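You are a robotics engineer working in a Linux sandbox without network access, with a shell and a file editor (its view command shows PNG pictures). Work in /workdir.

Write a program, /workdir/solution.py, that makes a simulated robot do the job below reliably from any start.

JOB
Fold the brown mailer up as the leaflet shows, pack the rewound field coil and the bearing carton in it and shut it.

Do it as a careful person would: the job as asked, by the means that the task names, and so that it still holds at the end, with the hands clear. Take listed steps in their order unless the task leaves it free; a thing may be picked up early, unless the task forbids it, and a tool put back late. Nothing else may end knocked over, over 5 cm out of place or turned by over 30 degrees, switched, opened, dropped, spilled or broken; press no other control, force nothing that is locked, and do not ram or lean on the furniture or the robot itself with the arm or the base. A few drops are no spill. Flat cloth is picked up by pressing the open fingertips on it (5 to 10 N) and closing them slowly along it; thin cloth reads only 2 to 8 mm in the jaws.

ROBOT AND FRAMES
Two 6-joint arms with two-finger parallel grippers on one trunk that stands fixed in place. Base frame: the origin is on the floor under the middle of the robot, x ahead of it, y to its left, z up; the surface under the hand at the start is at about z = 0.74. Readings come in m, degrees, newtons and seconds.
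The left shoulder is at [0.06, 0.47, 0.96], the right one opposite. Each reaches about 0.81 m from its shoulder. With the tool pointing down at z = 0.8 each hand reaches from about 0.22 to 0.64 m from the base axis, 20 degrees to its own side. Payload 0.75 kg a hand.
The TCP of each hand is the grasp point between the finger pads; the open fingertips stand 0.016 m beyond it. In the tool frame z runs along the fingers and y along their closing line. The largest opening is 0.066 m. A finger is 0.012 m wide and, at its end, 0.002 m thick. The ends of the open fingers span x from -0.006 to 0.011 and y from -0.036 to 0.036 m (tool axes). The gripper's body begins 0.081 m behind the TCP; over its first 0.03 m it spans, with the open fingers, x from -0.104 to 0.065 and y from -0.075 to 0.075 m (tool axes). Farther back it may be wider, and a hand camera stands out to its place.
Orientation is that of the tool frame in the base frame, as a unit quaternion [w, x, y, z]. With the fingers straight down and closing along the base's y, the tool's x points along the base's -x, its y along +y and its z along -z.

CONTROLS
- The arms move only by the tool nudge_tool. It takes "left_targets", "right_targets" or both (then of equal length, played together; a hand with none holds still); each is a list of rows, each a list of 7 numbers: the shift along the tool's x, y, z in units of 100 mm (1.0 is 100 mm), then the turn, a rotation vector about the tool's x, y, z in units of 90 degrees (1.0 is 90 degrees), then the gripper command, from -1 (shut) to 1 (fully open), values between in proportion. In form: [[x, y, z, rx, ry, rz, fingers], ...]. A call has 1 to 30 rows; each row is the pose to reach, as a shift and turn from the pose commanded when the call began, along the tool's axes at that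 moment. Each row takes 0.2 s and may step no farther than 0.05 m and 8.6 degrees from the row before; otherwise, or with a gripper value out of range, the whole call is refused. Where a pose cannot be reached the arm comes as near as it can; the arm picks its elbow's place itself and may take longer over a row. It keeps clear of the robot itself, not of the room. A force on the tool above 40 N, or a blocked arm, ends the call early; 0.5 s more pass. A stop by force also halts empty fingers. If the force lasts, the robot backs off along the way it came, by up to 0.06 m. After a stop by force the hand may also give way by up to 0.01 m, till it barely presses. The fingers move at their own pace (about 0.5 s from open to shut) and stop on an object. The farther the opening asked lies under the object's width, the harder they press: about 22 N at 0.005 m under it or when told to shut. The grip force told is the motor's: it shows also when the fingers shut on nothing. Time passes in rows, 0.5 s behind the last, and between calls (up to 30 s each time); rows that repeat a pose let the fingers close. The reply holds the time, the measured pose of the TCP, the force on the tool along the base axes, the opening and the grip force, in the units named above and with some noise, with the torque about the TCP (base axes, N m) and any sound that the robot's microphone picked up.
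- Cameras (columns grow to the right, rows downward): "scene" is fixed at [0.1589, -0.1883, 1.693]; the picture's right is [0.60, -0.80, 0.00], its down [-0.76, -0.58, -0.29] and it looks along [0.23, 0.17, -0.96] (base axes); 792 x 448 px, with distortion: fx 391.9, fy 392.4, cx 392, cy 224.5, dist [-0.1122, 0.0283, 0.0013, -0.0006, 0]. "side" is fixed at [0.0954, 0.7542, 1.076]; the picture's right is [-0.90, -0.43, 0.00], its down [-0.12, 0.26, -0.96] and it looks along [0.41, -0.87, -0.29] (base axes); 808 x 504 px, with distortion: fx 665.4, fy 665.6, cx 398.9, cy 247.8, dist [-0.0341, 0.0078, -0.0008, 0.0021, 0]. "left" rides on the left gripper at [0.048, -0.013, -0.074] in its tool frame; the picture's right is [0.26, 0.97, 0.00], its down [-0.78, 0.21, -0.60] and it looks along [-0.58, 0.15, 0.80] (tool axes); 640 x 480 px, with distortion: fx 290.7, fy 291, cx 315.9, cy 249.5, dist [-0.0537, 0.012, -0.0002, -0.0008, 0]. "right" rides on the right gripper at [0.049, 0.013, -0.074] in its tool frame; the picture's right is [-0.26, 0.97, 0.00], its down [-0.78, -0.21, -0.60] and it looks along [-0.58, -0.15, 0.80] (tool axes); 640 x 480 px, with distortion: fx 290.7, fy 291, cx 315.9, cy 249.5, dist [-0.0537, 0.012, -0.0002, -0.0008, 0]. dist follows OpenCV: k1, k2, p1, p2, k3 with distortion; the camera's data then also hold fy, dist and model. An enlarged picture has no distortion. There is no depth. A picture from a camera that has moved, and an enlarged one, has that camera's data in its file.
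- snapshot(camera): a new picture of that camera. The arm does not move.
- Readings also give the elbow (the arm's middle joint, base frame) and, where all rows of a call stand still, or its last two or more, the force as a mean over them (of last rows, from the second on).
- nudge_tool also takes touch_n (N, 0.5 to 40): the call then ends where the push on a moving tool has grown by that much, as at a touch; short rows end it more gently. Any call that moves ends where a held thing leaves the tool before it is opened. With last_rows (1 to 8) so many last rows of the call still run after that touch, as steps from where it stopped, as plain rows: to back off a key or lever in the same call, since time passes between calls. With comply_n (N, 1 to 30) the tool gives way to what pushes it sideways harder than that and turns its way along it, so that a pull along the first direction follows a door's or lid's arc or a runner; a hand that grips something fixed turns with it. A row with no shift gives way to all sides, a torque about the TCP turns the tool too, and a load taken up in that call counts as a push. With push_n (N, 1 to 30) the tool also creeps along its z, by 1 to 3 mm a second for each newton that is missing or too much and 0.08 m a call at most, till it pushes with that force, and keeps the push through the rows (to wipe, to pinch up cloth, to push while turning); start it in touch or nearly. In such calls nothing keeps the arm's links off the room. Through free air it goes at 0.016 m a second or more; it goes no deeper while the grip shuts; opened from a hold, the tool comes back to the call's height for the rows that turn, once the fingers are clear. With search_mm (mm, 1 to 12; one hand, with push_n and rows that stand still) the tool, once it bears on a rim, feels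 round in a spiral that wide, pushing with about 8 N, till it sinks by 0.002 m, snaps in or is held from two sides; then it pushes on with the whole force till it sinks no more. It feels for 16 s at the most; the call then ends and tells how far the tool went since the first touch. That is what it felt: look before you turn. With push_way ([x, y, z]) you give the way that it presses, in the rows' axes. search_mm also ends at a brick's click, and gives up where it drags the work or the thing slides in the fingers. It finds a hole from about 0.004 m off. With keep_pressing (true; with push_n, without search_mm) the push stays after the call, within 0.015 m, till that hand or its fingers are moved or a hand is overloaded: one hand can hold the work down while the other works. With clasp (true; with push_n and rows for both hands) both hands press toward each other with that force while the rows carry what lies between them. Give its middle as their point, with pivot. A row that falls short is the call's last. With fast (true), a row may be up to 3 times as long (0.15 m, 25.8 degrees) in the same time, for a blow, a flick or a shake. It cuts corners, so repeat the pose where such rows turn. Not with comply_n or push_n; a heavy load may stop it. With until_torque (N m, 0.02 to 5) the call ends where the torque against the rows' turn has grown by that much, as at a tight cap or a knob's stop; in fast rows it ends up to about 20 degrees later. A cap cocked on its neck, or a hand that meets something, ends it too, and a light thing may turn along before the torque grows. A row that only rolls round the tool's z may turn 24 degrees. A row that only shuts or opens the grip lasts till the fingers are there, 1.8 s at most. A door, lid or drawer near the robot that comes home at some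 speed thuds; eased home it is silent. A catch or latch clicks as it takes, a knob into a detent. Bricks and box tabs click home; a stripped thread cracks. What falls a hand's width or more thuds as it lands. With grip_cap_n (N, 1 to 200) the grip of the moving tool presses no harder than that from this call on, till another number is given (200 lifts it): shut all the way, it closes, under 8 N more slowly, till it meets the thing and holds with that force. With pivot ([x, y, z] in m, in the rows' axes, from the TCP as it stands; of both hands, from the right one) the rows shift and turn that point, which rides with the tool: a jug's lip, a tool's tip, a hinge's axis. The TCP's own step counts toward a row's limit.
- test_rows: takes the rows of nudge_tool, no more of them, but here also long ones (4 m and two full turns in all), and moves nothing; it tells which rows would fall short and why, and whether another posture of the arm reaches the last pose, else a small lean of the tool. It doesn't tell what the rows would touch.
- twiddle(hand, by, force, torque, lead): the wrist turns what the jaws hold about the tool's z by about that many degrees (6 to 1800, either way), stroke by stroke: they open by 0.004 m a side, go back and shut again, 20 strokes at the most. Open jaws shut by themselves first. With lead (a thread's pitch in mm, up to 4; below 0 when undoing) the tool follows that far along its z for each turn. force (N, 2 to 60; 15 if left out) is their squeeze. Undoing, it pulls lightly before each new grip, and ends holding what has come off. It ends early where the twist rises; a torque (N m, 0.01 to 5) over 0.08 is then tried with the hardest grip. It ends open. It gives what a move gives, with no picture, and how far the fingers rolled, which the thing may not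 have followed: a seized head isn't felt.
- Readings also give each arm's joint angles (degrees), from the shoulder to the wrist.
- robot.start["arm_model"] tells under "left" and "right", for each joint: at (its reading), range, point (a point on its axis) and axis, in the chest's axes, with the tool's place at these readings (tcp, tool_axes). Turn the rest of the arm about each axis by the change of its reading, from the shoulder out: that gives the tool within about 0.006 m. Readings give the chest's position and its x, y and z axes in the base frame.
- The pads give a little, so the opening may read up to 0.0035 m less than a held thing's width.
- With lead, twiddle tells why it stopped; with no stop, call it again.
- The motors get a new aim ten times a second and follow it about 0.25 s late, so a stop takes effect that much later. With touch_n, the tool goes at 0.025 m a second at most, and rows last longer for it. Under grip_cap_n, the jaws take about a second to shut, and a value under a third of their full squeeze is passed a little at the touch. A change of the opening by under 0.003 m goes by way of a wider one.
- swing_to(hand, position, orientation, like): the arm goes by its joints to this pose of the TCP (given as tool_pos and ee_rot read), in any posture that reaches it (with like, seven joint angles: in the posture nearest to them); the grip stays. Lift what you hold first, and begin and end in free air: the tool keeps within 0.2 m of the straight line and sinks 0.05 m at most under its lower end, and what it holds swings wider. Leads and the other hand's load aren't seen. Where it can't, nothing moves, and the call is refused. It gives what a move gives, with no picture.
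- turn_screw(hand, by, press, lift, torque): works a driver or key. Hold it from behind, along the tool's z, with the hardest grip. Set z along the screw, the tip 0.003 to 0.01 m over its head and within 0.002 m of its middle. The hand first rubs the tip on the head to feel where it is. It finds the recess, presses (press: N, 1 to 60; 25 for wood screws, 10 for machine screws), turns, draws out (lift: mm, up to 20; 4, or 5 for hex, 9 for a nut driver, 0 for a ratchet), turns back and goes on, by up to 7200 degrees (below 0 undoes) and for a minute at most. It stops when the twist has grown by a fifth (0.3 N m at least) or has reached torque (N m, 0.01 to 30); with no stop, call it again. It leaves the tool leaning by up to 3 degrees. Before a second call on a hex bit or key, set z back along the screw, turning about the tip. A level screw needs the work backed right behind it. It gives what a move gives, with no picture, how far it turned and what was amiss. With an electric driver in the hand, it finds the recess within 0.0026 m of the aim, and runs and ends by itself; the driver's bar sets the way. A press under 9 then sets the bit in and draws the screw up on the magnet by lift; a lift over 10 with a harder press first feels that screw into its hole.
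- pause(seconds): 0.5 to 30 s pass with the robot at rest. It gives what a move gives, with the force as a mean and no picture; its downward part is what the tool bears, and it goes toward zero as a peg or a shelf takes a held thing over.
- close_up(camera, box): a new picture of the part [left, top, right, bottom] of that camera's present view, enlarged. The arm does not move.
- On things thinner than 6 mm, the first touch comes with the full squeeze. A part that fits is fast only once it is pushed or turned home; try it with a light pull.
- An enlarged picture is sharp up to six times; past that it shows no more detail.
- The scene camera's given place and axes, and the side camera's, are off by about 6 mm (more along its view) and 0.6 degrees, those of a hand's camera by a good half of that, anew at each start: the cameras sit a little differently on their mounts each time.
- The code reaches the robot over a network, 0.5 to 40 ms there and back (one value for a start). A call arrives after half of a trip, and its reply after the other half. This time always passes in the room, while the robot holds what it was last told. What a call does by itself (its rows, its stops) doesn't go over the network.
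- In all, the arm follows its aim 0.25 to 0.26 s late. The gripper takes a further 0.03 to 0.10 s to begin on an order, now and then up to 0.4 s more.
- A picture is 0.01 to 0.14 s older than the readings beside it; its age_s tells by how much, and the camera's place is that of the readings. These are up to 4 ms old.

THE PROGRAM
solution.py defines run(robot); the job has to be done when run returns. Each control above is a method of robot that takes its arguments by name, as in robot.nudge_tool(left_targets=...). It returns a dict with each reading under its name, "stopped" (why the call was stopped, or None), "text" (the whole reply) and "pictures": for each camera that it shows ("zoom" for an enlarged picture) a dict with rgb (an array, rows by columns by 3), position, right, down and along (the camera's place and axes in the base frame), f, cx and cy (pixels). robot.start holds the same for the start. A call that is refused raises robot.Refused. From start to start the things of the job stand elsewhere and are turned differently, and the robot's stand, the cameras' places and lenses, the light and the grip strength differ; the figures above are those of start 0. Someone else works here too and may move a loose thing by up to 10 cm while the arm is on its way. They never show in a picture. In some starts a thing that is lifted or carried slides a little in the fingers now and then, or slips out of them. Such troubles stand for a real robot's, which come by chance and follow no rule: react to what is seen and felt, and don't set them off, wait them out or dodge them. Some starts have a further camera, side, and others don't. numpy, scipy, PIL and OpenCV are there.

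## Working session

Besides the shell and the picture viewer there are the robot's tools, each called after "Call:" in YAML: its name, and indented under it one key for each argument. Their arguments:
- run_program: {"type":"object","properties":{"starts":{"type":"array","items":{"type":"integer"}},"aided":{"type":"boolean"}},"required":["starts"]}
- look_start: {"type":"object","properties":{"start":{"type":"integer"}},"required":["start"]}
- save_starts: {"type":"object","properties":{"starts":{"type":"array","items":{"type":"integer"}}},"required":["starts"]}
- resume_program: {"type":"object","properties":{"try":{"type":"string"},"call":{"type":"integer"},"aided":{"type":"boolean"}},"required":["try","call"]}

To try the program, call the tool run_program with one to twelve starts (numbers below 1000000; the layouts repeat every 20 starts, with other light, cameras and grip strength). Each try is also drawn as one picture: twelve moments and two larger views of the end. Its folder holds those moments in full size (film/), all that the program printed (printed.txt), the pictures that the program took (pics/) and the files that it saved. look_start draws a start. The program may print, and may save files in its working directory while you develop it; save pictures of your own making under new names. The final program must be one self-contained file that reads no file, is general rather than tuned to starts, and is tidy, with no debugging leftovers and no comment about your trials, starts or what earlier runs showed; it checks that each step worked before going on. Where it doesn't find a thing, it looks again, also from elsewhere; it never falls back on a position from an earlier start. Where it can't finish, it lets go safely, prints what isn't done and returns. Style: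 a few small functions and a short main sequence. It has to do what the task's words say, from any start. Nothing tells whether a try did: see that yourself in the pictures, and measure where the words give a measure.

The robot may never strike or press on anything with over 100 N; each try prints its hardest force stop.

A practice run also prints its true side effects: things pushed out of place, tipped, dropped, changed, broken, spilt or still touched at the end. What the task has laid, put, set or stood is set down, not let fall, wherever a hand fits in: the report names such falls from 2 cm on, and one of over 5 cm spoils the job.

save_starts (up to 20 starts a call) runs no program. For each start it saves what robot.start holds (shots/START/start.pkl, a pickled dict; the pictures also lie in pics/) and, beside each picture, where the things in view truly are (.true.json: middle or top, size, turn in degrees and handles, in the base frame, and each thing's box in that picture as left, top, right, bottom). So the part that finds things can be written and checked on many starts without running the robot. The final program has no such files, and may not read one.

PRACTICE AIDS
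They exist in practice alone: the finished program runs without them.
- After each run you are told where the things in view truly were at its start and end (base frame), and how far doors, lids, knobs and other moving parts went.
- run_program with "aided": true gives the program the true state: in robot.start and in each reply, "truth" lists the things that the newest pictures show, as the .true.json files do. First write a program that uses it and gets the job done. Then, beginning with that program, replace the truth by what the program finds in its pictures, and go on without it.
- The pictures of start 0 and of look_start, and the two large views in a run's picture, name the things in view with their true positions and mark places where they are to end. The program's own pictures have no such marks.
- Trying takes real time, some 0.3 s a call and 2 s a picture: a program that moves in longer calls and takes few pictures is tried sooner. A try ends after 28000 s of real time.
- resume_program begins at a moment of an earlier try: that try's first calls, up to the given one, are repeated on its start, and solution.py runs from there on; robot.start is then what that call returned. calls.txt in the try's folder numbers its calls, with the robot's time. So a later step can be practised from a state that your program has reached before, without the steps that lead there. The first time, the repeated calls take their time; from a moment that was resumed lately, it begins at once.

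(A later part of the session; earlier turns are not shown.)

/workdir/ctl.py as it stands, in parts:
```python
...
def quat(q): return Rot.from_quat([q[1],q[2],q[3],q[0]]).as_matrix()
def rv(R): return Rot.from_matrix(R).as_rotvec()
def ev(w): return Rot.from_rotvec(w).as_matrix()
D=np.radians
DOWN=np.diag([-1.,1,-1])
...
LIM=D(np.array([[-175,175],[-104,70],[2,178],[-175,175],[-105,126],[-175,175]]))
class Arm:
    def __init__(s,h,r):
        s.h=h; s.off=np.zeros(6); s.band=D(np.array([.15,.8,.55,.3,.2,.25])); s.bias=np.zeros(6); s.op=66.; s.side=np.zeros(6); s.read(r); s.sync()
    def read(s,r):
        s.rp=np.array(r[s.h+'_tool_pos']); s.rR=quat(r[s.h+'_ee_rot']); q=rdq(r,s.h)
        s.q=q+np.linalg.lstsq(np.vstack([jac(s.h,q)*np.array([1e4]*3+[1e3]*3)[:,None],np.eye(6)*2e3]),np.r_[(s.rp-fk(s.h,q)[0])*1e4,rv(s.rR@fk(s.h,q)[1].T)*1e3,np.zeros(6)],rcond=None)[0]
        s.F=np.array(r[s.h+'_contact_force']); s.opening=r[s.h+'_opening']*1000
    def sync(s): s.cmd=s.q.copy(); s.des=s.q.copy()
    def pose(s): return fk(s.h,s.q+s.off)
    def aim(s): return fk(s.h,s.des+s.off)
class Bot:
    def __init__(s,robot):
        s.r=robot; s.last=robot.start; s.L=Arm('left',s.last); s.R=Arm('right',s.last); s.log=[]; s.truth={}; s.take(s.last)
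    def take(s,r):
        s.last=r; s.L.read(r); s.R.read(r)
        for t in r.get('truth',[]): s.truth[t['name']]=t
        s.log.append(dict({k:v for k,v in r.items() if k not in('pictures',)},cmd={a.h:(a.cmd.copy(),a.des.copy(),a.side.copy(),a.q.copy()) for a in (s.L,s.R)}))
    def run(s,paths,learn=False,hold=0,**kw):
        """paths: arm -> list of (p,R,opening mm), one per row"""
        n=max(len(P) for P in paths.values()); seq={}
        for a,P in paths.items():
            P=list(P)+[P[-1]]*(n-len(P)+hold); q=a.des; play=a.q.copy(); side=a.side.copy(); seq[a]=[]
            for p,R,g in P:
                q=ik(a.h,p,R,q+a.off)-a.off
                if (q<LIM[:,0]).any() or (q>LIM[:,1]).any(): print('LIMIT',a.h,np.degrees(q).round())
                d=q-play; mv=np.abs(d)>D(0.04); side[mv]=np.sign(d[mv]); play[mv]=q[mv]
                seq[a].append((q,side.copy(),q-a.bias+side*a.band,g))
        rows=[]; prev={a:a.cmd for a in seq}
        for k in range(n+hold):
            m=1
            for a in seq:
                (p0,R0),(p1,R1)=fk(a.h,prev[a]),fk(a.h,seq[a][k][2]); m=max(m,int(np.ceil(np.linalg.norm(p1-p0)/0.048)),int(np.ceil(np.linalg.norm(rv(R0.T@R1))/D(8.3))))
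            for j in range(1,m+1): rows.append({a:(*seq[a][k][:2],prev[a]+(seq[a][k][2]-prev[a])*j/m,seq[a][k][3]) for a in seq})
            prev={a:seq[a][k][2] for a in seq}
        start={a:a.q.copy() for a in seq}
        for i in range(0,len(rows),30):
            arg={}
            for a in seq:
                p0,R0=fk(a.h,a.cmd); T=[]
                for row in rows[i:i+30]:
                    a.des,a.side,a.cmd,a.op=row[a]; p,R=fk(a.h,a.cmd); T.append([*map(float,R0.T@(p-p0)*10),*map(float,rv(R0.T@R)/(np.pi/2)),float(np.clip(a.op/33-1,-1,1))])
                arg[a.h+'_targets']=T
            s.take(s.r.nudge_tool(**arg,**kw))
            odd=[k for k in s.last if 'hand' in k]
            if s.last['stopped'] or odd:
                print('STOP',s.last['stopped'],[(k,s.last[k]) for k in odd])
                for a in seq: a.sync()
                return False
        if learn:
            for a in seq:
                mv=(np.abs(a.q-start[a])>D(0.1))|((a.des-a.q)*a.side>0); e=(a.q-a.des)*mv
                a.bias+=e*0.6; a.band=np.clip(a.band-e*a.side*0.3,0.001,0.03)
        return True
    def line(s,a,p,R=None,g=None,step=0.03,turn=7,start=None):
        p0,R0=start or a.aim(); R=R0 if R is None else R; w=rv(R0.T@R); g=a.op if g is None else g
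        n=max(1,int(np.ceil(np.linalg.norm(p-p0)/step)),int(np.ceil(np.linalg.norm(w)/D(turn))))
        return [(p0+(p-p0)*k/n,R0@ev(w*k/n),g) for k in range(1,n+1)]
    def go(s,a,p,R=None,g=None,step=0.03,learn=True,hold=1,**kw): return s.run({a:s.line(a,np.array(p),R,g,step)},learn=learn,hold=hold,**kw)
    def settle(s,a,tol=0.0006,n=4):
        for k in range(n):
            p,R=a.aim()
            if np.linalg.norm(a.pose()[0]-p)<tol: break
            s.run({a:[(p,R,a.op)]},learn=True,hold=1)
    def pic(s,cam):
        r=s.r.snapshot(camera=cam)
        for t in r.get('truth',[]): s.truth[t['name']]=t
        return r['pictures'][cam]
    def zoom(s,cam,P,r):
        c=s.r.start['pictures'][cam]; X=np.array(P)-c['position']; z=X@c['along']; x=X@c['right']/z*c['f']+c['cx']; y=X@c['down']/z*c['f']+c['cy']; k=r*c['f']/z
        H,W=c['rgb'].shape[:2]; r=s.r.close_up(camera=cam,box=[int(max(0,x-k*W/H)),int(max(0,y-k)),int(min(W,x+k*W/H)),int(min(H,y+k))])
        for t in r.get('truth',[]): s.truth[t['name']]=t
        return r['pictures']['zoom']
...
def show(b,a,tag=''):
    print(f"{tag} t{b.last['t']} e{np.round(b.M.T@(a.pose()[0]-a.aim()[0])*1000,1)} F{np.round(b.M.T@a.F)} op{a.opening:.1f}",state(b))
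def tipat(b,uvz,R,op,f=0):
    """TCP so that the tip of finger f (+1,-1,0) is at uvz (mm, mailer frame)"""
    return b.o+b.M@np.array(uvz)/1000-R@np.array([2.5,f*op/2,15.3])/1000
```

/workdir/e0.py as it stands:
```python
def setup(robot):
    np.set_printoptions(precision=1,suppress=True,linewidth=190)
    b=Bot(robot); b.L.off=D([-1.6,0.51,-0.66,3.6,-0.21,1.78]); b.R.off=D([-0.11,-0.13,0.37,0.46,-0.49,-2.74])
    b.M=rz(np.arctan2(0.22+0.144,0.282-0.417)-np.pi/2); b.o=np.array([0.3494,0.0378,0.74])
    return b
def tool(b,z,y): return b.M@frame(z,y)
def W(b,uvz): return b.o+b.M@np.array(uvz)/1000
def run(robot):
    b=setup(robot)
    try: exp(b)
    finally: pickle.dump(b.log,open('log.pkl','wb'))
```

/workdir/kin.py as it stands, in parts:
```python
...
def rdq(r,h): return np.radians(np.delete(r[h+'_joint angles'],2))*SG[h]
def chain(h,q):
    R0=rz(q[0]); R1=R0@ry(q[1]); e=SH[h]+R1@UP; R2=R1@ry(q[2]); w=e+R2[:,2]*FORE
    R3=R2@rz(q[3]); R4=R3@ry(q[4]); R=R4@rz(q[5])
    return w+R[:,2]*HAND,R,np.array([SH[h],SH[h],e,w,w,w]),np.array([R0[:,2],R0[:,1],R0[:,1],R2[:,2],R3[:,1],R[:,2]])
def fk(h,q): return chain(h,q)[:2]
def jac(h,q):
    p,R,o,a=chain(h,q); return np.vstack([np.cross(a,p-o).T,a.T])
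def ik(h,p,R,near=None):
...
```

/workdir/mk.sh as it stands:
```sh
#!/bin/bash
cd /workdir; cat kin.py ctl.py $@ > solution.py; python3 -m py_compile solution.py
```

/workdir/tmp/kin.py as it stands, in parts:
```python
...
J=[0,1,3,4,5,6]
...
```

Call:
run_program:
  starts: [0]
  aided: true

```text
start 0: the program ran to its end; ended at 57 s after 43 calls; force stops 2, the hardest at 46 N; side effects: pk mailer is still touched; picture: runs/007_start0/film.png
truly, at the start (base frame, m): brown mailer middle [0.349, 0.038, 0.741], turned -70.0 degrees; rewound field coil middle [0.471, -0.202, 0.748], turned -18.0 degrees; brown mailer inside top [0.353, 0.039, 0.743], turned -70.0 degrees; bearing carton middle [0.356, -0.248, 0.748], turned -115.0 degrees; brown mailer right inner wall middle [0.417, -0.144, 0.741], turned to 0.0 degrees (shut 90.0, open 0.0); brown mailer right wall top middle [0.405, -0.112, 0.741], turned to 0.0 degrees (shut 90.0, open 0.0); brown mailer right front ear middle [0.308, -0.1, 0.741], turned to -0.0 degrees (shut 90.0, open 0.0); brown mailer right outer wall middle [0.393, -0.08, 0.741], turned to -0.0 degrees (shut 90.0, open 0.0); brown mailer left outer wall middle [0.306, 0.155, 0.741], turned to -0.0 degrees (shut 90.0, open 0.0); brown mailer left back ear middle [0.391, 0.176, 0.741], turned to 0.0 degrees (shut 90.0, open 0.0); brown mailer left wall top middle [0.294, 0.188, 0.741], turned to 0.0 degrees (shut 90.0, open 0.0); brown mailer back wall middle [0.432, 0.068, 0.741], turned to -0.0 degrees (shut 90.0, open 0.0); brown mailer left front ear middle [0.228, 0.115, 0.741], turned to -0.0 degrees (shut 90.0, open 0.0); brown mailer front wall middle [0.267, 0.007, 0.741], turned to 0.0 degrees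 (shut 90.0, open 0.0); brown mailer left inner wall middle [0.282, 0.22, 0.741], turned to 0.0 degrees (shut 90.0, open 0.0); brown mailer right back ear middle [0.47, -0.04, 0.741], turned to 0.0 degrees (shut 90.0, open 0.0)
truly, at the end (base frame, m): brown mailer middle [0.35, 0.039, 0.741], turned -70.0 degrees; rewound field coil middle [0.471, -0.202, 0.748], turned -18.0 degrees; brown mailer inside top [0.354, 0.041, 0.743], turned -70.0 degrees; bearing carton middle [0.356, -0.248, 0.748], turned -115.0 degrees; brown mailer right outer wall middle [0.394, -0.078, 0.742], turned to 0.0 degrees (shut 90.0, open 0.0); brown mailer right wall top middle [0.406, -0.11, 0.742], turned to -0.0 degrees (shut 90.0, open 0.0); brown mailer right back ear middle [0.472, -0.038, 0.742], turned to 0.0 degrees (shut 90.0, open 0.0); brown mailer right front ear middle [0.309, -0.099, 0.742], turned to 0.0 degrees (shut 90.0, open 0.0); brown mailer back wall middle [0.433, 0.07, 0.741], turned to -0.0 degrees (shut 90.0, open 0.0); brown mailer front wall middle [0.268, 0.009, 0.742], turned to 0.0 degrees (shut 90.0, open 0.0); brown mailer right inner wall middle [0.418, -0.142, 0.742], turned to -0.0 degrees (shut 90.0, open 0.0); brown mailer left inner wall middle [0.282, 0.221, 0.741], turned to 0.0 degrees (shut 90.0, open 0.0); brown mailer left wall top middle [0.294, 0.189, 0.741], turned to -0.0 degrees (shut 90.0, open 0.0); brown mailer left outer wall middle [0.307, 0.157, 0.741], turned to 0.0 degrees (shut 90.0, open 0.0); red link plug middle [0.31, 0.349, 0.762], turned -90.0 degrees; brown mailer right lid wing middle [0.551, 0.002, 0.742], turned to 0.0 degrees (shut 90.0, open 0.0)
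truly, parts that move: brown mailer right inner wall turns from 90 (shut) to 0 (open) degrees: 0 at the start, 0 to 0 on the way, -0 at the end; brown mailer right wall top turns from 90 (shut) to 0 (open) degrees: 0 at the start, 0 to 0 on the way, -0 at the end; brown mailer right front ear turns from 90 (shut) to 0 (open) degrees: -0 at the start, -0 to -0 on the way, 0 at the end; brown mailer right outer wall turns from 90 (shut) to 0 (open) degrees: -0 at the start, -0 to -0 on the way, 0 at the end; brown mailer left outer wall turns from 90 (shut) to 0 (open) degrees: -0 at the start, -0 to -0 on the way, 0 at the end; brown mailer left back ear turns from 90 (shut) to 0 (open) degrees: 0 at the start, 0 to 0 on the way, 0 at the end; brown mailer left wall top turns from 90 (shut) to 0 (open) degrees: 0 at the start, 0 to 0 on the way, -0 at the end; brown mailer back wall turns from 90 (shut) to 0 (open) degrees: -0 at the start, -0 to -0 on the way, -0 at the end
41] y-70.0 t0 
L 230 1 t23.4 e[0.3 2.  1.1] F[-4. 11. 14.] op29.9 [0.35, 0.039, 0.741] y-70.0 t0 
L 226 1 t24.5 e[0.5 5.8 0.9] F[-7. 21. 28.] op29.3 [0.35, 0.039, 0.741] y-70.0 t0 
STOP stopped in row 2 (left hand): the force on the tool passed its limit at 45 N (the readings are from after the stop); the commanded pose is now the measured one [('stopped in row 2 (left hand)', 'the force on the tool passed its limit at 45 N (the readings are from after the stop); the commanded pose is now the measured one')]
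L 224 1 t25.7 e[0. 0. 0.] F[-1.  1.  3.] op29.2 [0.35, 0.039, 0.741] y-70.0 t0 
STOP stopped in row 5 (left hand): the force on the tool passed its limit at 46 N (the readings are from after the stop); the commanded pose is now the measured one [('stopped in row 5 (left hand)', 'the force on the tool passed its limit at 46 N (the readings are from after the stop); the commanded pose is now the measured one')]
L 222 1 t27.2 e[0. 0. 0.] F[-1.  4. 10.] op32.2 [0.35, 0.039, 0.741] y-70.0 t0 
L 2 t28.5 e[ 1.5  9.  -3.4] F[-2. 14.  9.] op29.4 [0.35, 0.039, 0.741] y-70.0 t0 
L 4 t29.6 e[-1.7  6.7 -5.9] F[ 1.  0. -8.] op29.7 [0.35, 0.039, 0.741] y-70.0 t0 
L 8 t31.0 e[-2.3  5.1 -5.8] F[  3.  -3. -10.] op29.7 [0.35, 0.039, 0.741] y-70.0 t0 
L 12 t32.3 e[-0.9  5.5 -5.5] F[ 2.  0. -8.] op29.7 [0.35, 0.039, 0.741] y-70.0 t0 
L 16 t33.7 e[-1.1  6.2 -6.3] F[ 0.  2. -7.] op29.7 [0.35, 0.039, 0.741] y-70.0 t0 
L 20 t35.0 e[-1.4  5.9 -6.4] F[-0.  2. -8.] op29.7 [0.35, 0.039, 0.741] y-70.0 t0 
L 25 t36.3 e[-0.7  5.9 -6.1] F[ 1.  2. -7.] op29.7 [0.35, 0.039, 0.741] y-70.0 t0 
L 30 t37.7 e[-0.7  6.5 -6.7] F[ 0.  2. -6.] op29.7 [0.35, 0.039, 0.741] y-70.0 t0 
L 35 t39.0 e[ 0.2  6.2 -7.3] F[ 2.  0. -6.] op29.7 [0.35, 0.039, 0.741] y-70.0 t0 
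L 40 t40.4 e[-1.5  5.9 -6.6] F[ 1.  1. -4.] op29.7 [0.35, 0.039, 0.741] y-70.0 t0 
L 45 t41.7 e[-1.6  7.2 -8.1] F[-0.  0. -6.] op29.7 [0.35, 0.039, 0.741] y-70.0 t0 
L 50 t43.0 e[-1.8  6.9 -8.1] F[ 2.  0. -6.] op29.7 [0.35, 0.039, 0.741] y-70.0 t0 
L 55 t44.4 e[-1.3  6.7 -7.7] F[ 1.  1. -3.] op29.7 [0.35, 0.039, 0.741] y-70.0 t0 
L 60 t45.7 e[ 1.   6.6 -7.4] F[-4.  6.  1.] op29.7 [0.35, 0.039, 0.741] y-70.0 t0 
off t46.9 e[ 0.1  3.6 -5.6] F[ 3. -7. -4.] op29.7 [0.35, 0.039, 0.741] y-70.0 t0 
wait t50.4 e[-0.3  4.2 -5.7] F[ 3. -5. -3.] op29.7 [0.35, 0.039, 0.741] y-70.0 t0 
wait t53.9 e[-0.7  4.5 -5.8] F[ 3. -5. -3.] op29.7 [0.35, 0.039, 0.741] y-70.0 t0 
wait t57.4 e[-0.8  4.7 -5.8] F[ 2. -4. -3.] op29.7 [0.35, 0.039, 0.741] y-70.0 t0
```

```bash
cd /workdir; cat > e1.py <<'E'
def exp(b):
    L,R=b.L,b.R
    b.run({L:b.line(L,np.array([0.3,0.38,1.0]),DOWN),R:b.line(R,np.array([0.3,-0.35,1.0]),DOWN,66)},learn=True,hold=1)
    b.pic('scene')
    Rr=tool(b,[0,0.3,-1],[1,0,0])
    b.go(R,tipat(b,[0,-70,30],Rr,0),Rr,66); b.settle(R)
    b.go(R,tipat(b,[0,-70,8],Rr,0),step=0.01); b.settle(R)
    b.go(R,tipat(b,[0,-70,-6],Rr,0),learn=False,step=0.01); show(b,R,'R')
    T=lambda t: tool(b,[0,-np.sin(D(t)),-np.cos(D(t))],[0,1,0]); g=60; Rl=T(17)
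    b.go(L,tipat(b,[0,229,30],Rl,g,1),Rl,g); b.settle(L)
    b.go(L,tipat(b,[0,229,5],Rl,g,1),step=0.01); b.settle(L); show(b,L,'L above')
    b.go(L,tipat(b,[0,229,0],Rl,g,1),step=0.003,learn=False); show(b,L,'L down')
    b.go(L,L.aim()[0],g=0,hold=5,learn=False,grip_cap_n=4); show(b,L,'shut'); print(b.last['left_grip_force'])
    b.pic('left')
    g=L.opening
    for th in (2,5,10,15,20,25,30,35,40,45,50,55,60):
        r=130.7; Rl=T(17-th*0.9); b.go(L,tipat(b,[0,93.3+r*np.cos(D(th)),1.5+r*np.sin(D(th))],Rl,g,1),Rl,learn=False,step=0.004); show(b,L,f'L {th}')
        if th in (10,30,60): b.zoom('side',W(b,[0,100,50]),0.13)
    b.go(L,L.aim()[0],g=66,hold=2,learn=False); show(b,L,'open')
    b.go(L,L.aim()[0]+b.M@[0,0.0,0.06]); show(b,L,'off')
    for k in range(2): b.take(b.r.pause(seconds=5)); show(b,L,'wait')
    b.zoom('side',W(b,[0,100,50]),0.13)
E
./mk.sh e0.py e1.py
```

```text
(no output)
```

Call:
run_program:
  starts: [0]
  aided: true

```text
start 0: the program ran to its end; ended at 61 s after 45 calls; force stops 0; side effects: pk mailer is still touched; picture: runs/008_start0/film.png
truly, at the start (base frame, m): brown mailer middle [0.349, 0.038, 0.741], turned -70.0 degrees; rewound field coil middle [0.471, -0.202, 0.748], turned -18.0 degrees; brown mailer inside top [0.353, 0.039, 0.743], turned -70.0 degrees; bearing carton middle [0.356, -0.248, 0.748], turned -115.0 degrees; brown mailer right inner wall middle [0.417, -0.144, 0.741], turned to 0.0 degrees (shut 90.0, open 0.0); brown mailer right wall top middle [0.405, -0.112, 0.741], turned to 0.0 degrees (shut 90.0, open 0.0); brown mailer right front ear middle [0.308, -0.1, 0.741], turned to -0.0 degrees (shut 90.0, open 0.0); brown mailer right outer wall middle [0.393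, -0.08, 0.741], turned to -0.0 degrees (shut 90.0, open 0.0); brown mailer left outer wall middle [0.306, 0.155, 0.741], turned to -0.0 degrees (shut 90.0, open 0.0); brown mailer left back ear middle [0.391, 0.176, 0.741], turned to 0.0 degrees (shut 90.0, open 0.0); brown mailer left wall top middle [0.294, 0.188, 0.741], turned to 0.0 degrees (shut 90.0, open 0.0); brown mailer back wall middle [0.432, 0.068, 0.741], turned to -0.0 degrees (shut 90.0, open 0.0); brown mailer left front ear middle [0.228, 0.115, 0.741], turned to -0.0 degrees (shut 90.0, open 0.0); brown mailer front wall middle [0.267, 0.007, 0.741], turned to 0.0 degrees (shut 90.0, open 0.0); brown mailer left inner wall middle [0.282, 0.22, 0.741], turned to 0.0 degrees (shut 90.0, open 0.0); brown mailer right back ear middle [0.47, -0.04, 0.741], turned to 0.0 degrees (shut 90.0, open 0.0)
truly, at the end (base frame, m): brown mailer middle [0.354, 0.043, 0.741], turned -70.0 degrees; rewound field coil middle [0.471, -0.202, 0.748], turned -18.0 degrees; brown mailer inside top [0.358, 0.044, 0.743], turned -70.0 degrees; bearing carton middle [0.356, -0.248, 0.748], turned -115.0 degrees; brown mailer right outer wall middle [0.396, -0.075, 0.742], turned to 0.0 degrees (shut 90.0, open 0.0); brown mailer right wall top middle [0.408, -0.108, 0.742], turned to -0.0 degrees (shut 90.0, open 0.0); brown mailer right back ear middle [0.474, -0.036, 0.742], turned to 0.0 degrees (shut 90.0, open 0.0); brown mailer right front ear middle [0.311, -0.095, 0.742], turned to 0.0 degrees (shut 90.0, open 0.0); brown mailer right inner wall middle [0.419, -0.14, 0.742], turned to -0.0 degrees (shut 90.0, open 0.0); brown mailer back wall middle [0.437, 0.072, 0.742], turned to -0.0 degrees (shut 90.0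, open 0.0); brown mailer front wall middle [0.271, 0.013, 0.742], turned to 0.1 degrees (shut 90.0, open 0.0); brown mailer left outer wall middle [0.312, 0.16, 0.742], turned to 0.3 degrees (shut 90.0, open 0.0); brown mailer left wall top middle [0.3, 0.193, 0.742], turned to -0.3 degrees (shut 90.0, open 0.0); brown mailer right lid wing middle [0.554, 0.002, 0.742], turned to 0.0 degrees (shut 90.0, open 0.0); brown mailer left inner wall middle [0.288, 0.225, 0.742], turned to -0.2 degrees (shut 90.0, open 0.0); brown mailer lid middle [0.518, 0.101, 0.742], turned to -0.0 degrees (shut 90.0, open 0.0)
truly, parts that move: brown mailer right inner wall turns from 90 (shut) to 0 (open) degrees: 0 at the start, 0 to 0 on the way, -0 at the end; brown mailer right wall top turns from 90 (shut) to 0 (open) degrees: 0 at the start, 0 to 0 on the way, -0 at the end; brown mailer right front ear turns from 90 (shut) to 0 (open) degrees: -0 at the start, -0 to -0 on the way, 0 at the end; brown mailer right outer wall turns from 90 (shut) to 0 (open) degrees: -0 at the start, -0 to -0 on the way, 0 at the end; brown mailer left outer wall turns from 90 (shut) to 0 (open) degrees: -0 at the start, -0 to 4.3 on the way, 0.3 at the end; brown mailer left back ear turns from 90 (shut) to 0 (open) degrees: 0 at the start, 0 to 0 on the way, 0 at the end; brown mailer left wall top turns from 90 (shut) to 0 (open) degrees: 0 at the start, -0.3 to 5.6 on the way, -0.3 at the end; brown mailer back wall turns from 90 (shut) to 0 (open) degrees: -0 at the start, -0 to -0 on the way, -0 at the end
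R t14.4 e[ 2.2  1.1 10.7] F[-11.  -8.  18.] op66.1 [0.351, 0.04, 0.741] y-70.0 t0 
L above t25.7 e[-0.2  0.3 -0.7] F[ 1. -3. -5.] op59.8 [0.352, 0.041, 0.741] y-70.0 t0 
L down t26.8 e[ 0.4 -0.2  1.8] F[ 1.  6. 11.] op60.7 [0.352, 0.042, 0.741] y-70.0 t0 
shut t28.5 e[2.2 0.9 0.4] F[-0.  9.  9.] op51.9 [0.353, 0.041, 0.741] y-70.0 t0 
4.8
L 2 t30.2 e[ 1.7  3.5 -1.4] F[ 0.  5. -7.] op48.4 [0.353, 0.041, 0.741] y-70.0 t0 lo=2
L 5 t31.8 e[ 2.3  4.2 -0.5] F[-1.  6. -7.] op47.3 [0.353, 0.041, 0.741] y-70.0 t0 lo=3 lt=2 li=2
L 10 t33.6 e[ 2.9  4.  -1.1] F[-0.  5. -6.] op46.4 [0.353, 0.041, 0.741] y-70.0 t0 lo=4 lt=6 li=5
L 15 t35.0 e[ 3.4 -1.6  2.3] F[-3.  6.  2.] op40.1 [0.353, 0.041, 0.741] y-70.0 t0 
L 20 t36.9 e[ 4.  -1.6  2.9] F[-1.  3.  3.] op13.3 [0.353, 0.042, 0.741] y-70.0 t0 
L 25 t38.2 e[ 4.7 -1.2  2.4] F[-3.  7.  0.] op0.1 [0.353, 0.042, 0.741] y-70.0 t0 
L 30 t39.5 e[ 5.6 -1.6  2.4] F[-3.  6.  2.] op0.1 [0.353, 0.042, 0.741] y-70.0 t0 
L 35 t40.9 e[ 4.8 -1.3  3.4] F[-2.  8.  1.] op0.1 [0.353, 0.042, 0.741] y-70.0 t0 
L 40 t42.2 e[ 5.1 -0.9  2.9] F[-2.  8.  1.] op0.1 [0.353, 0.042, 0.741] y-70.0 t0 
L 45 t43.5 e[ 5.8 -0.6  3.1] F[-2.  8.  1.] op0.1 [0.353, 0.042, 0.741] y-70.0 t0 
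L 50 t44.9 e[ 5.9 -0.3  2.4] F[-2.  9.  0.] op0.1 [0.353, 0.042, 0.741] y-70.0 t0 
L 55 t46.2 e[ 6.3 -0.6  2.8] F[-3. 10.  1.] op0.1 [0.353, 0.042, 0.741] y-70.0 t0 
L 60 t47.5 e[ 5.1 -1.2  3.2] F[-3. 12.  1.] op0.1 [0.354, 0.042, 0.741] y-70.0 t0 
open t48.7 e[ 4.4 -1.1  2. ] F[-1.  1.  2.] op66.1 [0.354, 0.042, 0.741] y-70.0 t0 
off t50.0 e[ 5.1 -0.8 -0.9] F[-0. -2. -6.] op66.1 [0.354, 0.042, 0.741] y-70.0 t0 
wait t55.5 e[ 5.5 -1.6  0.9] F[ 1. -2. -3.] op66.1 [0.354, 0.042, 0.741] y-70.0 t0 
wait t61.1 e[ 5.8 -1.7  2.2] F[ 0. -4. -2.] op66.1 [0.354, 0.043, 0.741] y-70.0 t0
```

```bash
cd /workdir; cat > jl.py <<'E'
import pickle,sys,numpy as np
np.set_printoptions(precision=2,suppress=True,linewidth=190,floatmode='fixed',sign=' ')
log=pickle.load(open(sys.argv[1]+'/log.pkl','rb')); h=sys.argv[2]
for r in log[int(sys.argv[3]):int(sys.argv[4]):int(sys.argv[5]) if len(sys.argv)>5 else 1]:
    c,d,s,q=r['cmd'][h]; print(f"{r['t']:5.1f}",np.degrees(q).round().astype(int),''.join('-0+'[int(np.sign(x))+1] for x in s),'q-cmd',np.degrees(q-c),'q-des',np.degrees(q-d))
E
python3 jl.py runs/008_start0 left 12 50; python3 jl.py runs/008_start0 right 1 14;python3 jl.py runs/008_start0 right 14 50 5
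```

```text
 17.9 [-41  11 138 -32  18 -39] +-+--+ q-cmd [-0.17  0.61 -0.44 -1.19  0.30  0.97] q-des [-0.09  0.27 -0.02 -1.77  0.05  1.73]
 18.8 [-41  11 138 -30  17 -40] +-++-- q-cmd [ 0.03  0.53 -0.36 -1.11 -0.04  0.98] q-des [ 0.19 -0.05  0.08 -0.18 -0.34  0.22]
 19.7 [-41  11 138 -30  18 -40] -+-++- q-cmd [ 0.28 -0.42  0.36 -1.47 -0.28  1.48] q-des [ 0.18 -0.08 -0.25 -0.38  0.06  0.53]
 20.7 [-41  11 138 -30  18 -41] -+++-- q-cmd [ 0.24 -0.45 -0.29 -1.62  0.17  1.36] q-des [-0.03 -0.04  0.16 -0.18  0.16 -0.07]
 22.0 [-41  16 139 -41  13 -29] -++--+ q-cmd [ 0.18 -0.53 -0.28 -1.31  0.20  1.10] q-des [-0.06 -0.08  0.02 -0.27  0.05  0.25]
 22.9 [-41  16 138 -42  13 -28] ++++-- q-cmd [ 0.04 -0.38 -0.30 -2.82  0.10  2.91] q-des [ 0.01  0.14  0.00 -1.14 -0.09  1.47]
 23.8 [-41  16 139 -39  13 -31] +-+++- q-cmd [ 0.05  0.64 -0.27 -1.47  0.08  1.41] q-des [ 0.02  0.12  0.03  1.24  0.33 -1.35]
 24.8 [-41  16 139 -41  13 -30] +-+--+ q-cmd [ 0.01  0.75 -0.27 -1.41  0.13  1.06] q-des [-0.02  0.12  0.03 -0.16 -0.08 -0.04]
 25.7 [-41  16 139 -41  13 -29] +-++++ q-cmd [ 0.01  0.85 -0.28 -1.81 -0.03  1.21] q-des [-0.01  0.12  0.02 -0.17 -0.06  0.14]
 26.8 [-41  17 139 -43  12 -27] +++--+ q-cmd [ 0.02 -0.66 -0.24 -0.84  0.18  0.80] q-des [ 0.01 -0.38  0.06  0.61  0.06 -0.39]
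 28.5 [-41  17 138 -43  12 -26] ++---+ q-cmd [ 0.50 -0.35  0.37 -1.24  0.38  1.41] q-des [ 0.50 -0.06 -0.07  0.21  0.26  0.21]
 30.2 [-41  17 137 -31  15 -40] ---++- q-cmd [ 0.67  0.92  0.68 -0.98 -0.03  1.35] q-des [ 0.44  0.08  0.25  0.81 -0.01 -0.23]
 31.8 [-42  16 135 -19  19 -52] ---++- q-cmd [ 0.67  0.73  0.67 -0.29  0.26  0.41] q-des [ 0.44 -0.11  0.24  1.51  0.29 -1.17]
 33.6 [-44  16 131  -9  27 -62] ---++- q-cmd [ 0.57  0.88  0.62 -0.19  0.18  0.72] q-des [ 0.34  0.04  0.19  1.60  0.21 -0.86]
 35.0 [-46  16 127  -5  34 -69] -+-++- q-cmd [ 0.24 -0.58  0.25 -0.51 -0.21  0.46] q-des [ 0.01 -0.29 -0.18  1.29 -0.18 -1.12]
 36.9 [-47  17 122  -2  42 -72] -+-++- q-cmd [ 0.14 -0.55  0.06 -0.25  0.14  0.21] q-des [-0.09 -0.26 -0.37  1.55  0.17 -1.37]
 38.2 [-48  18 118   1  49 -75] -+-++- q-cmd [ 0.18 -0.58  0.27 -0.15 -0.21  0.12] q-des [-0.05 -0.29 -0.16  1.64 -0.18 -1.46]
 39.5 [-49  20 112   2  57 -77] -+-++- q-cmd [ 0.28 -0.39 -0.01 -0.23  0.05  0.31] q-des [ 0.04 -0.10 -0.45  1.56  0.08 -1.27]
 40.9 [-50  23 107   3  64 -78] -+-++- q-cmd [ 0.09 -0.67  0.23 -0.18 -0.06 -0.17] q-des [-0.14 -0.38 -0.20  1.62 -0.03 -1.74]
 42.2 [-51  25 102   4  71 -79] -+-++- q-cmd [ 0.11 -0.68  0.39 -0.13 -0.26  0.09] q-des [-0.13 -0.39 -0.05  1.67 -0.23 -1.49]
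 43.5 [-52  29  96   5  78 -80] -+-++- q-cmd [ 0.15 -0.66  0.35 -0.05 -0.16  0.10] q-des [-0.08 -0.37 -0.08  1.74 -0.14 -1.47]
 44.9 [-53  32  90   5  85 -80] -+-++- q-cmd [ 0.20 -0.79  0.67 -0.11 -0.61  0.20] q-des [-0.03 -0.50  0.24  1.69 -0.58 -1.38]
 46.2 [-53  36  83   6  92 -81] -+-++- q-cmd [ 0.24 -0.75  0.54 -0.07 -0.50  0.14] q-des [ 0.01 -0.46  0.10  1.72 -0.47 -1.43]
 47.5 [-54  41  75   7 100 -80] -+-+++ q-cmd [ 0.05 -0.68  0.38 -0.04 -0.32  0.05] q-des [-0.18 -0.39 -0.05  1.75 -0.29 -1.14]
 48.7 [-54  41  75   6 100 -80] +++-++ q-cmd [-0.17 -0.25 -0.74  0.11  0.14  0.03] q-des [-0.18  0.04 -0.44  1.56  0.17 -1.17]
 50.0 [-54  37  71   7 108 -79] +--+++ q-cmd [-0.02  1.33 -0.09 -0.28  0.04  0.03] q-des [-0.03  0.49 -0.52  1.52  0.07 -1.16]
 55.5 [-54  37  71   7 108 -79] +--+++ q-cmd [-0.01  1.15 -0.27 -0.26  0.06  0.05] q-des [-0.01  0.31 -0.70  1.54  0.09 -1.15]
 61.1 [-54  37  71   7 108 -79] +--+++ q-cmd [ 0.02  1.04 -0.36 -0.24  0.17  0.03] q-des [ 0.02  0.19 -0.79  1.56  0.19 -1.17]
  2.9 [ 27 -16 118  -1  78  29] --+-+- q-cmd [ 0.47  0.59 -0.34  0.15 -0.29  0.35] q-des [ 0.32 -0.21  0.21 -0.15 -0.09  0.10]
  6.4 [  49   45   76   18   53  110] ++-+-+ q-cmd [-0.19 -0.26  0.08 -0.61  0.57 -0.19] q-des [-0.13  0.60 -0.53 -0.26  0.39  0.03]
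  7.3 [  49   45   77   19   52  111] +-++-+ q-cmd [-0.28  1.47 -0.51 -0.24  0.16  0.06] q-des [-0.10  0.68  0.01  0.34 -0.36  0.25]
  8.3 [  49   45   77   18   53  110] +-+-+- q-cmd [-0.33  1.62 -0.35 -0.28 -0.19 -0.05] q-des [-0.06  0.22  0.16 -0.47  0.08 -0.48]
  9.2 [  49   45   76   18   53  110] +--+-+ q-cmd [-0.31  1.53  0.06 -0.69  0.40 -0.07] q-des [ 0.01 -0.06 -0.12 -0.28  0.17  0.04]
 10.1 [  49   45   77   19   52  110] ++++-- q-cmd [-0.27 -0.13 -0.45 -0.44  0.13  0.05] q-des [ 0.05 -0.06 -0.04  0.23 -0.25  0.02]
 11.4 [  48   47   77   19   50  110] -+++-- q-cmd [ 0.06 -0.18 -0.53 -0.63  0.12  0.43] q-des [-0.28 -0.05 -0.09 -0.17 -0.04  0.39]
 12.4 [  49   47   77   19   50  109] ++++-- q-cmd [-0.33 -0.22 -0.52 -0.35  0.09 -0.10] q-des [ 0.07 -0.04  0.00  0.27 -0.04 -0.50]
 13.3 [  49   47   77   19   50  109] -++--+ q-cmd [ 0.04 -0.26 -0.46 -0.06  0.05 -0.35] q-des [-0.08 -0.04  0.06  0.16 -0.07 -0.21]
 14.4 [  49   48   76   19   49  109] ++-+-- q-cmd [-0.39 -1.33 -0.15 -0.53  0.88  0.56] q-des [-0.02 -1.08 -0.19 -0.21  0.75  0.65]
 16.9 [  49   48   76   19   49  109] ++-+-- q-cmd [-0.38 -1.31 -0.21 -0.50  0.81  0.57] q-des [-0.01 -1.06 -0.25 -0.18  0.68  0.66]
 17.9 [  49   48   76   19   49  109] ++-+-- q-cmd [-0.37 -1.30 -0.21 -0.52  0.80  0.58] q-des [-0.00 -1.05 -0.25 -0.20  0.67  0.67]
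 18.8 [  49   48   76   19   49  109] ++-+-- q-cmd [-0.37 -1.27 -0.25 -0.52  0.79  0.58] q-des [-0.00 -1.02 -0.29 -0.19  0.67  0.66]
 19.7 [  49   48   76   19   49  109] ++-+-- q-cmd [-0.36 -1.27 -0.26 -0.52  0.79  0.58] q-des [ 0.00 -1.01 -0.30 -0.19  0.66  0.67]
 24.8 [  49   48   76   19   49  109] ++-+-- q-cmd [-0.36 -1.23 -0.37 -0.51  0.77  0.58] q-des [ 0.01 -0.98 -0.41 -0.18  0.64  0.67]
 31.8 [  49   48   76   19   49  109] ++-+-- q-cmd [-0.45 -1.17 -0.47 -0.42  0.77  0.47] q-des [-0.08 -0.91 -0.51 -0.10  0.64  0.56]
 39.5 [  49   48   76   19   49  109] ++-+-- q-cmd [-0.45 -1.14 -0.53 -0.42  0.71  0.47] q-des [-0.08 -0.89 -0.57 -0.10  0.58  0.56]
 46.2 [  49   48   76   19   49  109] ++-+-- q-cmd [-0.43 -1.15 -0.56 -0.41  0.68  0.47] q-des [-0.07 -0.90 -0.60 -0.09  0.55  0.56]
 61.1 [  49   48   76   19   49  109] ++-+-- q-cmd [-0.42 -1.09 -0.63 -0.42  0.57  0.49] q-des [-0.06 -0.84 -0.67 -0.09  0.45  0.58]
```

```bash
cd /workdir; python3 - <<'E'
s=open('ctl.py').read()
a=s.index('class Arm:'); b=s.index('class Bot:')
s=s[:a]+'''def skew(v): return np.array([[0,-v[2],v[1]],[v[2],0,-v[0]],[-v[1],v[0],0]])
MID=np.array([0.35,0,0.85])
class Arm:
    """x: error of the commanded pose (6), dead band (6), constant lag (6), sag by weight (3), band by weight (2)"""
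    def __init__(s,h,r):
        s.h=h; s.off=np.zeros(6); s.op=66.; s.side=np.zeros(6)
        s.x=np.r_[np.zeros(6),D([.15,.7,.45,.25,.2,.2]),np.zeros(11)]
        s.P=np.diag(np.r_[np.zeros(6),D([.06,.2,.15,.1,.1,.1]),D([.05,.2,.15,.05,.1,.05]),D([.5,.3,.2]),D([.2,.2])]**2)
        s.read(r); s.sync()
    def read(s,r):
        s.rp=np.array(r[s.h+'_tool_pos']); s.rR=quat(r[s.h+'_ee_rot']); q=rdq(r,s.h)
        s.q=q+np.linalg.lstsq(np.vstack([jac(s.h,q)*np.array([1e4]*3+[1e3]*3)[:,None],np.eye(6)*2e3]),np.r_[(s.rp-fk(s.h,q)[0])*1e4,rv(s.rR@fk(s.h,q)[1].T)*1e3,np.zeros(6)],rcond=None)[0]
        s.F=np.array(r[s.h+'_contact_force']); s.opening=r[s.h+'_opening']*1000
    def sync(s):
        s.cp=fk(s.h,s.q); s.cmd=s.q.copy(); s.des=s.q.copy(); s.P[:6]=0; s.P[:,:6]=0; s.P[:6,:6]=np.diag([0.004]*3+[0.01]*3)**2
    def basis(s,q,side):
        p,R,o,a=chain(s.h,q); g=np.cross(a,p-0.12*R[:,2]-o)[:,2]*-1; G=np.zeros((6,5))
        G[1,0]=g[1]/0.5; G[2,1]=g[2]/0.3; G[4,2]=g[4]/0.08; G[1,3]=-side[1]*(abs(g[1])/0.5-1); G[2,4]=-side[2]*(abs(g[2])/0.3-1)
        return np.hstack([-np.diag(side),np.eye(6),G])
    def lag(s,q,side): return s.basis(q,side)@s.x[6:]
    def learn(s,start):
        mv=((np.abs(s.q-start)>D(0.1))|((s.des-s.q)*s.side>0))&(s.side!=0)
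        p,R=fk(s.h,s.q); J=jac(s.h,s.q); E=np.block([[np.eye(3),-skew(p-MID)],[np.zeros((3,3)),np.eye(3)]])
        H=np.hstack([E,J@s.basis(s.q,s.side)]); y=np.r_[p-s.cp[0],rv(R@s.cp[1].T)]-H@s.x
        N=J@np.diag((D([.05,.12,.1,.12,.1,.12])*np.where(mv,1,8))**2)@J.T+np.diag([2e-4]*3+[1e-3]*3)**2
        s.P[6:,6:]+=np.diag(D([.005]*6+[.01,.03,.03,.02,.02,.02]+[0]*5)**2)
        K=s.P@H.T@np.linalg.inv(H@s.P@H.T+N); s.x+=K@y; s.P-=K@H@s.P
        d=E@s.x[:6]; s.cp=(s.cp[0]+d[:3],ev(d[3:])@s.cp[1]); s.x[:6]=0; s.cmd=ik(s.h,*s.cp,s.cmd)
    def pose(s): return fk(s.h,s.q+s.off)
    def aim(s): return fk(s.h,s.des+s.off)
'''+s[b:]
s=s.replace("seq[a].append((q,side.copy(),q-a.bias+side*a.band,g))","seq[a].append((q,side.copy(),q-a.lag(q,side),g))\n            if rest: seq[a].append((q,side*0,q-a.lag(q,side*0),g))")
s=s.replace("def run(s,paths,learn=False,hold=0,**kw):","def run(s,paths,learn=False,hold=0,rest=False,**kw):")
s=s.replace("for k in range(n+hold):","for k in range(n+hold+rest):")
s=s.replace("p0,R0=fk(a.h,a.cmd); T=[]","p0,R0=a.cp; T=[]")
s=s.replace("p,R=fk(a.h,a.cmd); T.append","p,R=a.cp=fk(a.h,a.cmd); T.append")
a=s.index("            for a in seq:\n                mv="); b=s.index("        return True")
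s=s[:a]+"            for a in seq: a.learn(start[a])\n"+s[b:]
s=s.replace("a.side.copy(),a.q.copy())","a.side.copy(),a.q.copy(),a.x.copy())")
open('ctl.py','w').write(s)
E
sed -i "s/c,d,s,q=r/c,d,s,q,x=r/" jl.py
cat > e1.py <<'E'
def exp(b):
    L,R=b.L,b.R
    b.run({L:b.line(L,np.array([0.3,0.38,1.0]),DOWN),R:b.line(R,np.array([0.3,-0.35,1.0]),DOWN,66)},learn=True,hold=1)
    b.pic('scene')
    for k in ([0.4,0.3,0.9],[0.33,0.2,0.95],[0.42,0.25,0.86]):
        b.run({L:b.line(L,np.array(k),DOWN),R:b.line(R,np.array(k)*[1,-1,1],DOWN,66)},learn=True,hold=1); show(b,L); show(b,R)
    Rr=tool(b,[0,0.3,-1],[1,0,0])
    b.go(R,tipat(b,[175,-60,30],Rr,0),Rr,66); show(b,R); b.settle(R)
    b.go(R,tipat(b,[175,-60,8],Rr,0),step=0.01); b.settle(R)
    b.go(R,tipat(b,[175,-60,-7],Rr,0),learn=False,step=0.01,rest=True); show(b,R,'R')
    T=lambda t: tool(b,[0,-np.sin(D(t)),-np.cos(D(t))],[0,1,0]); g=60; Rl=T(25); u=186
    b.go(L,tipat(b,[u,141,30],Rl,g,1),Rl,g); show(b,L); b.settle(L)
    b.go(L,tipat(b,[u,140,5],Rl,g,1),step=0.01); b.settle(L); show(b,L,'L above')
    b.go(L,tipat(b,[u,140,0],Rl,g,1),step=0.003,learn=False); show(b,L,'L down')
    b.go(L,L.aim()[0],g=0,hold=4,learn=False,grip_cap_n=7); show(b,L,'shut'); print(b.last['left_grip_force'])
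    g=L.opening
    for th in (15,30,45,60):
        r=54; Rl=T(25-th*0.9); b.go(L,tipat(b,[u,82+r*np.cos(D(th)),1.5+r*np.sin(D(th))],Rl,g,1),Rl,learn=False,step=0.005,hold=0); show(b,L,f'L {th}')
    b.zoom('side',W(b,[u,100,50]),0.13)
    b.go(L,L.aim()[0],g=66,hold=2,learn=False); show(b,L,'open')
    b.go(L,L.aim()[0]+b.M@[0,0.02,0.06]); show(b,L,'off')
    for k in range(2): b.take(b.r.pause(seconds=5)); show(b,L,'wait')
    b.zoom('side',W(b,[u,100,50]),0.13)
    for a in (L,R): print(np.degrees(a.x[6:]).round(2).tolist())
E
./mk.sh e0.py e1.py
```

```text
(no output)
```

Call:
run_program:
  starts: [0]
  aided: true

```text
start 0: the program ran to its end; ended at 45 s after 30 calls; force stops 0; side effects: none; picture: runs/009_start0/film.png
truly, at the start (base frame, m): brown mailer middle [0.349, 0.038, 0.741], turned -70.0 degrees; rewound field coil middle [0.471, -0.202, 0.748], turned -18.0 degrees; brown mailer inside top [0.353, 0.039, 0.743], turned -70.0 degrees; bearing carton middle [0.356, -0.248, 0.748], turned -115.0 degrees; brown mailer right inner wall middle [0.417, -0.144, 0.741], turned to 0.0 degrees (shut 90.0, open 0.0); brown mailer right wall top middle [0.405, -0.112, 0.741], turned to 0.0 degrees (shut 90.0, open 0.0); brown mailer right front ear middle [0.308, -0.1, 0.741], turned to -0.0 degrees (shut 90.0, open 0.0); brown mailer right outer wall middle [0.393, -0.08, 0.741], turned to -0.0 degrees (shut 90.0, open 0.0); brown mailer left outer wall middle [0.306, 0.155, 0.741], turned to -0.0 degrees (shut 90.0, open 0.0); brown mailer left back ear middle [0.391, 0.176, 0.741], turned to 0.0 degrees (shut 90.0, open 0.0); brown mailer left wall top middle [0.294, 0.188, 0.741], turned to 0.0 degrees (shut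 90.0, open 0.0); brown mailer back wall middle [0.432, 0.068, 0.741], turned to -0.0 degrees (shut 90.0, open 0.0); brown mailer left front ear middle [0.228, 0.115, 0.741], turned to -0.0 degrees (shut 90.0, open 0.0); brown mailer front wall middle [0.267, 0.007, 0.741], turned to 0.0 degrees (shut 90.0, open 0.0); brown mailer left inner wall middle [0.282, 0.22, 0.741], turned to 0.0 degrees (shut 90.0, open 0.0); brown mailer right back ear middle [0.47, -0.04, 0.741], turned to 0.0 degrees (shut 90.0, open 0.0)
truly, at the end (base frame, m): brown mailer middle [0.35, 0.035, 0.741], turned -71.0 degrees; rewound field coil middle [0.471, -0.202, 0.748], turned -18.0 degrees; brown mailer inside top [0.354, 0.037, 0.743], turned -71.0 degrees; bearing carton middle [0.356, -0.248, 0.748], turned -115.0 degrees; brown mailer right back ear middle [0.469, -0.045, 0.742], turned to 0.0 degrees (shut 90.0, open 0.0); brown mailer right lid wing middle [0.55, -0.007, 0.742], turned to 0.0 degrees (shut 90.0, open 0.0); brown mailer left lid wing middle [0.48, 0.192, 0.742], turned to 0.0 degrees (shut 90.0, open 0.0); brown mailer back wall middle [0.433, 0.064, 0.741], turned to 0.0 degrees (shut 90.0, open 0.0); brown mailer lid middle [0.515, 0.093, 0.741], turned to -0.0 degrees (shut 90.0, open 0.0); brown mailer right outer wall middle [0.391, -0.083, 0.742], turned to 0.0 degrees (shut 90.0, open 0.0); brown mailer right wall top middle [0.402, -0.116, 0.742], turned to -0.0 degrees (shut 90.0, open 0.0); brown mailer left back ear middle [0.394, 0.172, 0.742], turned to 0.0 degrees (shut 90.0, open 0.0); brown mailer right inner wall middle [0.414, -0.148, 0.742], turned to -0.0 degrees (shut 90.0, open 0.0); brown mailer tuck flap middle [0.593, 0.12, 0.741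], turned to 0.0 degrees (shut 90.0, open 0.0); yellow pilot lamp middle [0.37, 0.351, 0.763], turned -90.0 degrees; brown mailer right front ear middle [0.306, -0.102, 0.742], turned to 0.0 degrees (shut 90.0, open 0.0)
truly, parts that move: brown mailer right inner wall turns from 90 (shut) to 0 (open) degrees: 0 at the start, 0 to 0 on the way, -0 at the end; brown mailer right wall top turns from 90 (shut) to 0 (open) degrees: 0 at the start, 0 to 0 on the way, -0 at the end; brown mailer right front ear turns from 90 (shut) to 0 (open) degrees: -0 at the start, -0 to -0 on the way, 0 at the end; brown mailer right outer wall turns from 90 (shut) to 0 (open) degrees: -0 at the start, -0 to -0 on the way, 0 at the end; brown mailer left outer wall turns from 90 (shut) to 0 (open) degrees: -0 at the start, -0 to -0 on the way, 0 at the end; brown mailer left back ear turns from 90 (shut) to 0 (open) degrees: 0 at the start, 0 to 0 on the way, 0 at the end; brown mailer left wall top turns from 90 (shut) to 0 (open) degrees: 0 at the start, 0 to 0 on the way, -0 at the end; brown mailer back wall turns from 90 (shut) to 0 (open) degrees: -0 at the start, -0 to -0 on the way, 0 at the end
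MIT right [ 42.  78.  11.  13.  86. 105.]
LIMIT right [ 42.  78.  11.  13.  86. 105.]
LIMIT right [ 43.  79.  11.  13.  86. 105.]
LIMIT right [ 43.  79.  11.  13.  85. 105.]
LIMIT right [ 43.  79.  11.  13.  85. 105.]
LIMIT right [ 43.  79.  11.  13.  85. 105.]
STOP None [('right hand out of reach, approached as far as the arm can', 'row 2 (row 2: joint 2 at its end (1 is at the shoulder); short by 0.006 m and 0.0 degrees)')]
LIMIT right [ 41.  77.  11.  13.  87. 104.]
LIMIT right [ 41.  77.  11.  13.  87. 104.]
LIMIT right [ 42.  78.  11.  13.  86. 104.]
LIMIT right [ 42.  78.  11.  13.  85. 104.]
LIMIT right [ 42.  79.  11.  13.  85. 105.]
LIMIT right [ 42.  79.  11.  13.  84. 105.]
LIMIT right [ 43.  80.  11.  13.  84. 105.]
LIMIT right [ 43.  80.  11.  13.  83. 105.]
LIMIT right [ 43.  81.  11.  13.  83. 105.]
LIMIT right [ 43.  81.  11.  13.  83. 105.]
STOP None [('right hand out of reach, approached as far as the arm can', 'row 4 (row 4: joint 2 at its end (1 is at the shoulder); short by 0.006 m and 0.0 degrees)')]
R t13.2 e[0. 0. 0.] F[-7. -1.  1.] op66.1 [0.349, 0.038, 0.741] y-70.0 t0 
 t14.9 e[-1.7 -1.   0.4] F[-6.  5.  3.] op60.1 [0.349, 0.038, 0.741] y-70.0 t0 
L above t23.7 e[-0.1 -0.2  0.1] F[-1.  1. -2.] op60.1 [0.349, 0.038, 0.741] y-70.0 t0 
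L down t24.8 e[ 0.8 -0.4  1.7] F[-0.  3. 10.] op60.0 [0.349, 0.038, 0.741] y-70.0 t0 
shut t26.6 e[-0.8  1.2 -2.6] F[-3.  3.  3.] op35.8 [0.35, 0.036, 0.741] y-71.0 t0 
0.0
L 15 t27.8 e[-1.5 -0.5 -0.9] F[-5.  6.  2.] op18.3 [0.35, 0.035, 0.741] y-71.0 t0 
L 30 t28.9 e[-1.8 -0.1 -0.4] F[-6.  8.  2.] op0.5 [0.35, 0.035, 0.741] y-71.0 t0 
L 45 t30.2 e[-1.4 -0.8 -1. ] F[-8. 11.  2.] op0.5 [0.35, 0.035, 0.741] y-71.0 t0 
LIMIT left [-37.  72.  24.  12. 110. -59.]
L 60 t31.5 e[-1.8  0.8 -1.1] F[-10.  15.   2.] op0.5 [0.35, 0.035, 0.741] y-71.0 t0 
LIMIT left [-37.  72.  24.  12. 110. -59.]
LIMIT left [-37.  72.  24.  12. 110. -59.]
LIMIT left [-37.  72.  24.  12. 110. -59.]
open t32.7 e[-1.6  0.9 -2.2] F[-1.  1.  2.] op65.8 [0.35, 0.035, 0.741] y-71.0 t0 
off t34.1 e[-2.2  2.  -7.7] F[ 11. -18.  -4.] op65.8 [0.35, 0.035, 0.741] y-71.0 t0 
wait t39.6 e[-1.5  2.4 -6.1] F[ 6. -9. -4.] op65.8 [0.35, 0.035, 0.741] y-71.0 t0 
wait t45.1 e[-1.5  2.2 -4.9] F[ 5. -8. -3.] op65.8 [0.35, 0.035, 0.741] y-71.0 t0 
[0.13, 0.61, 0.33, 0.13, 0.26, 0.16, -0.01, -0.22, 0.11, -0.06, 0.11, 0.01, 0.58, 0.54, 0.05, 0.38, 0.04]
[-0.04, 0.53, 0.4, 0.12, 0.19, 0.1, -0.0, 0.07, 0.01, 0.04, 0.09, 0.01, 0.63, 0.14, -0.01, 0.07, 0.05]
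```

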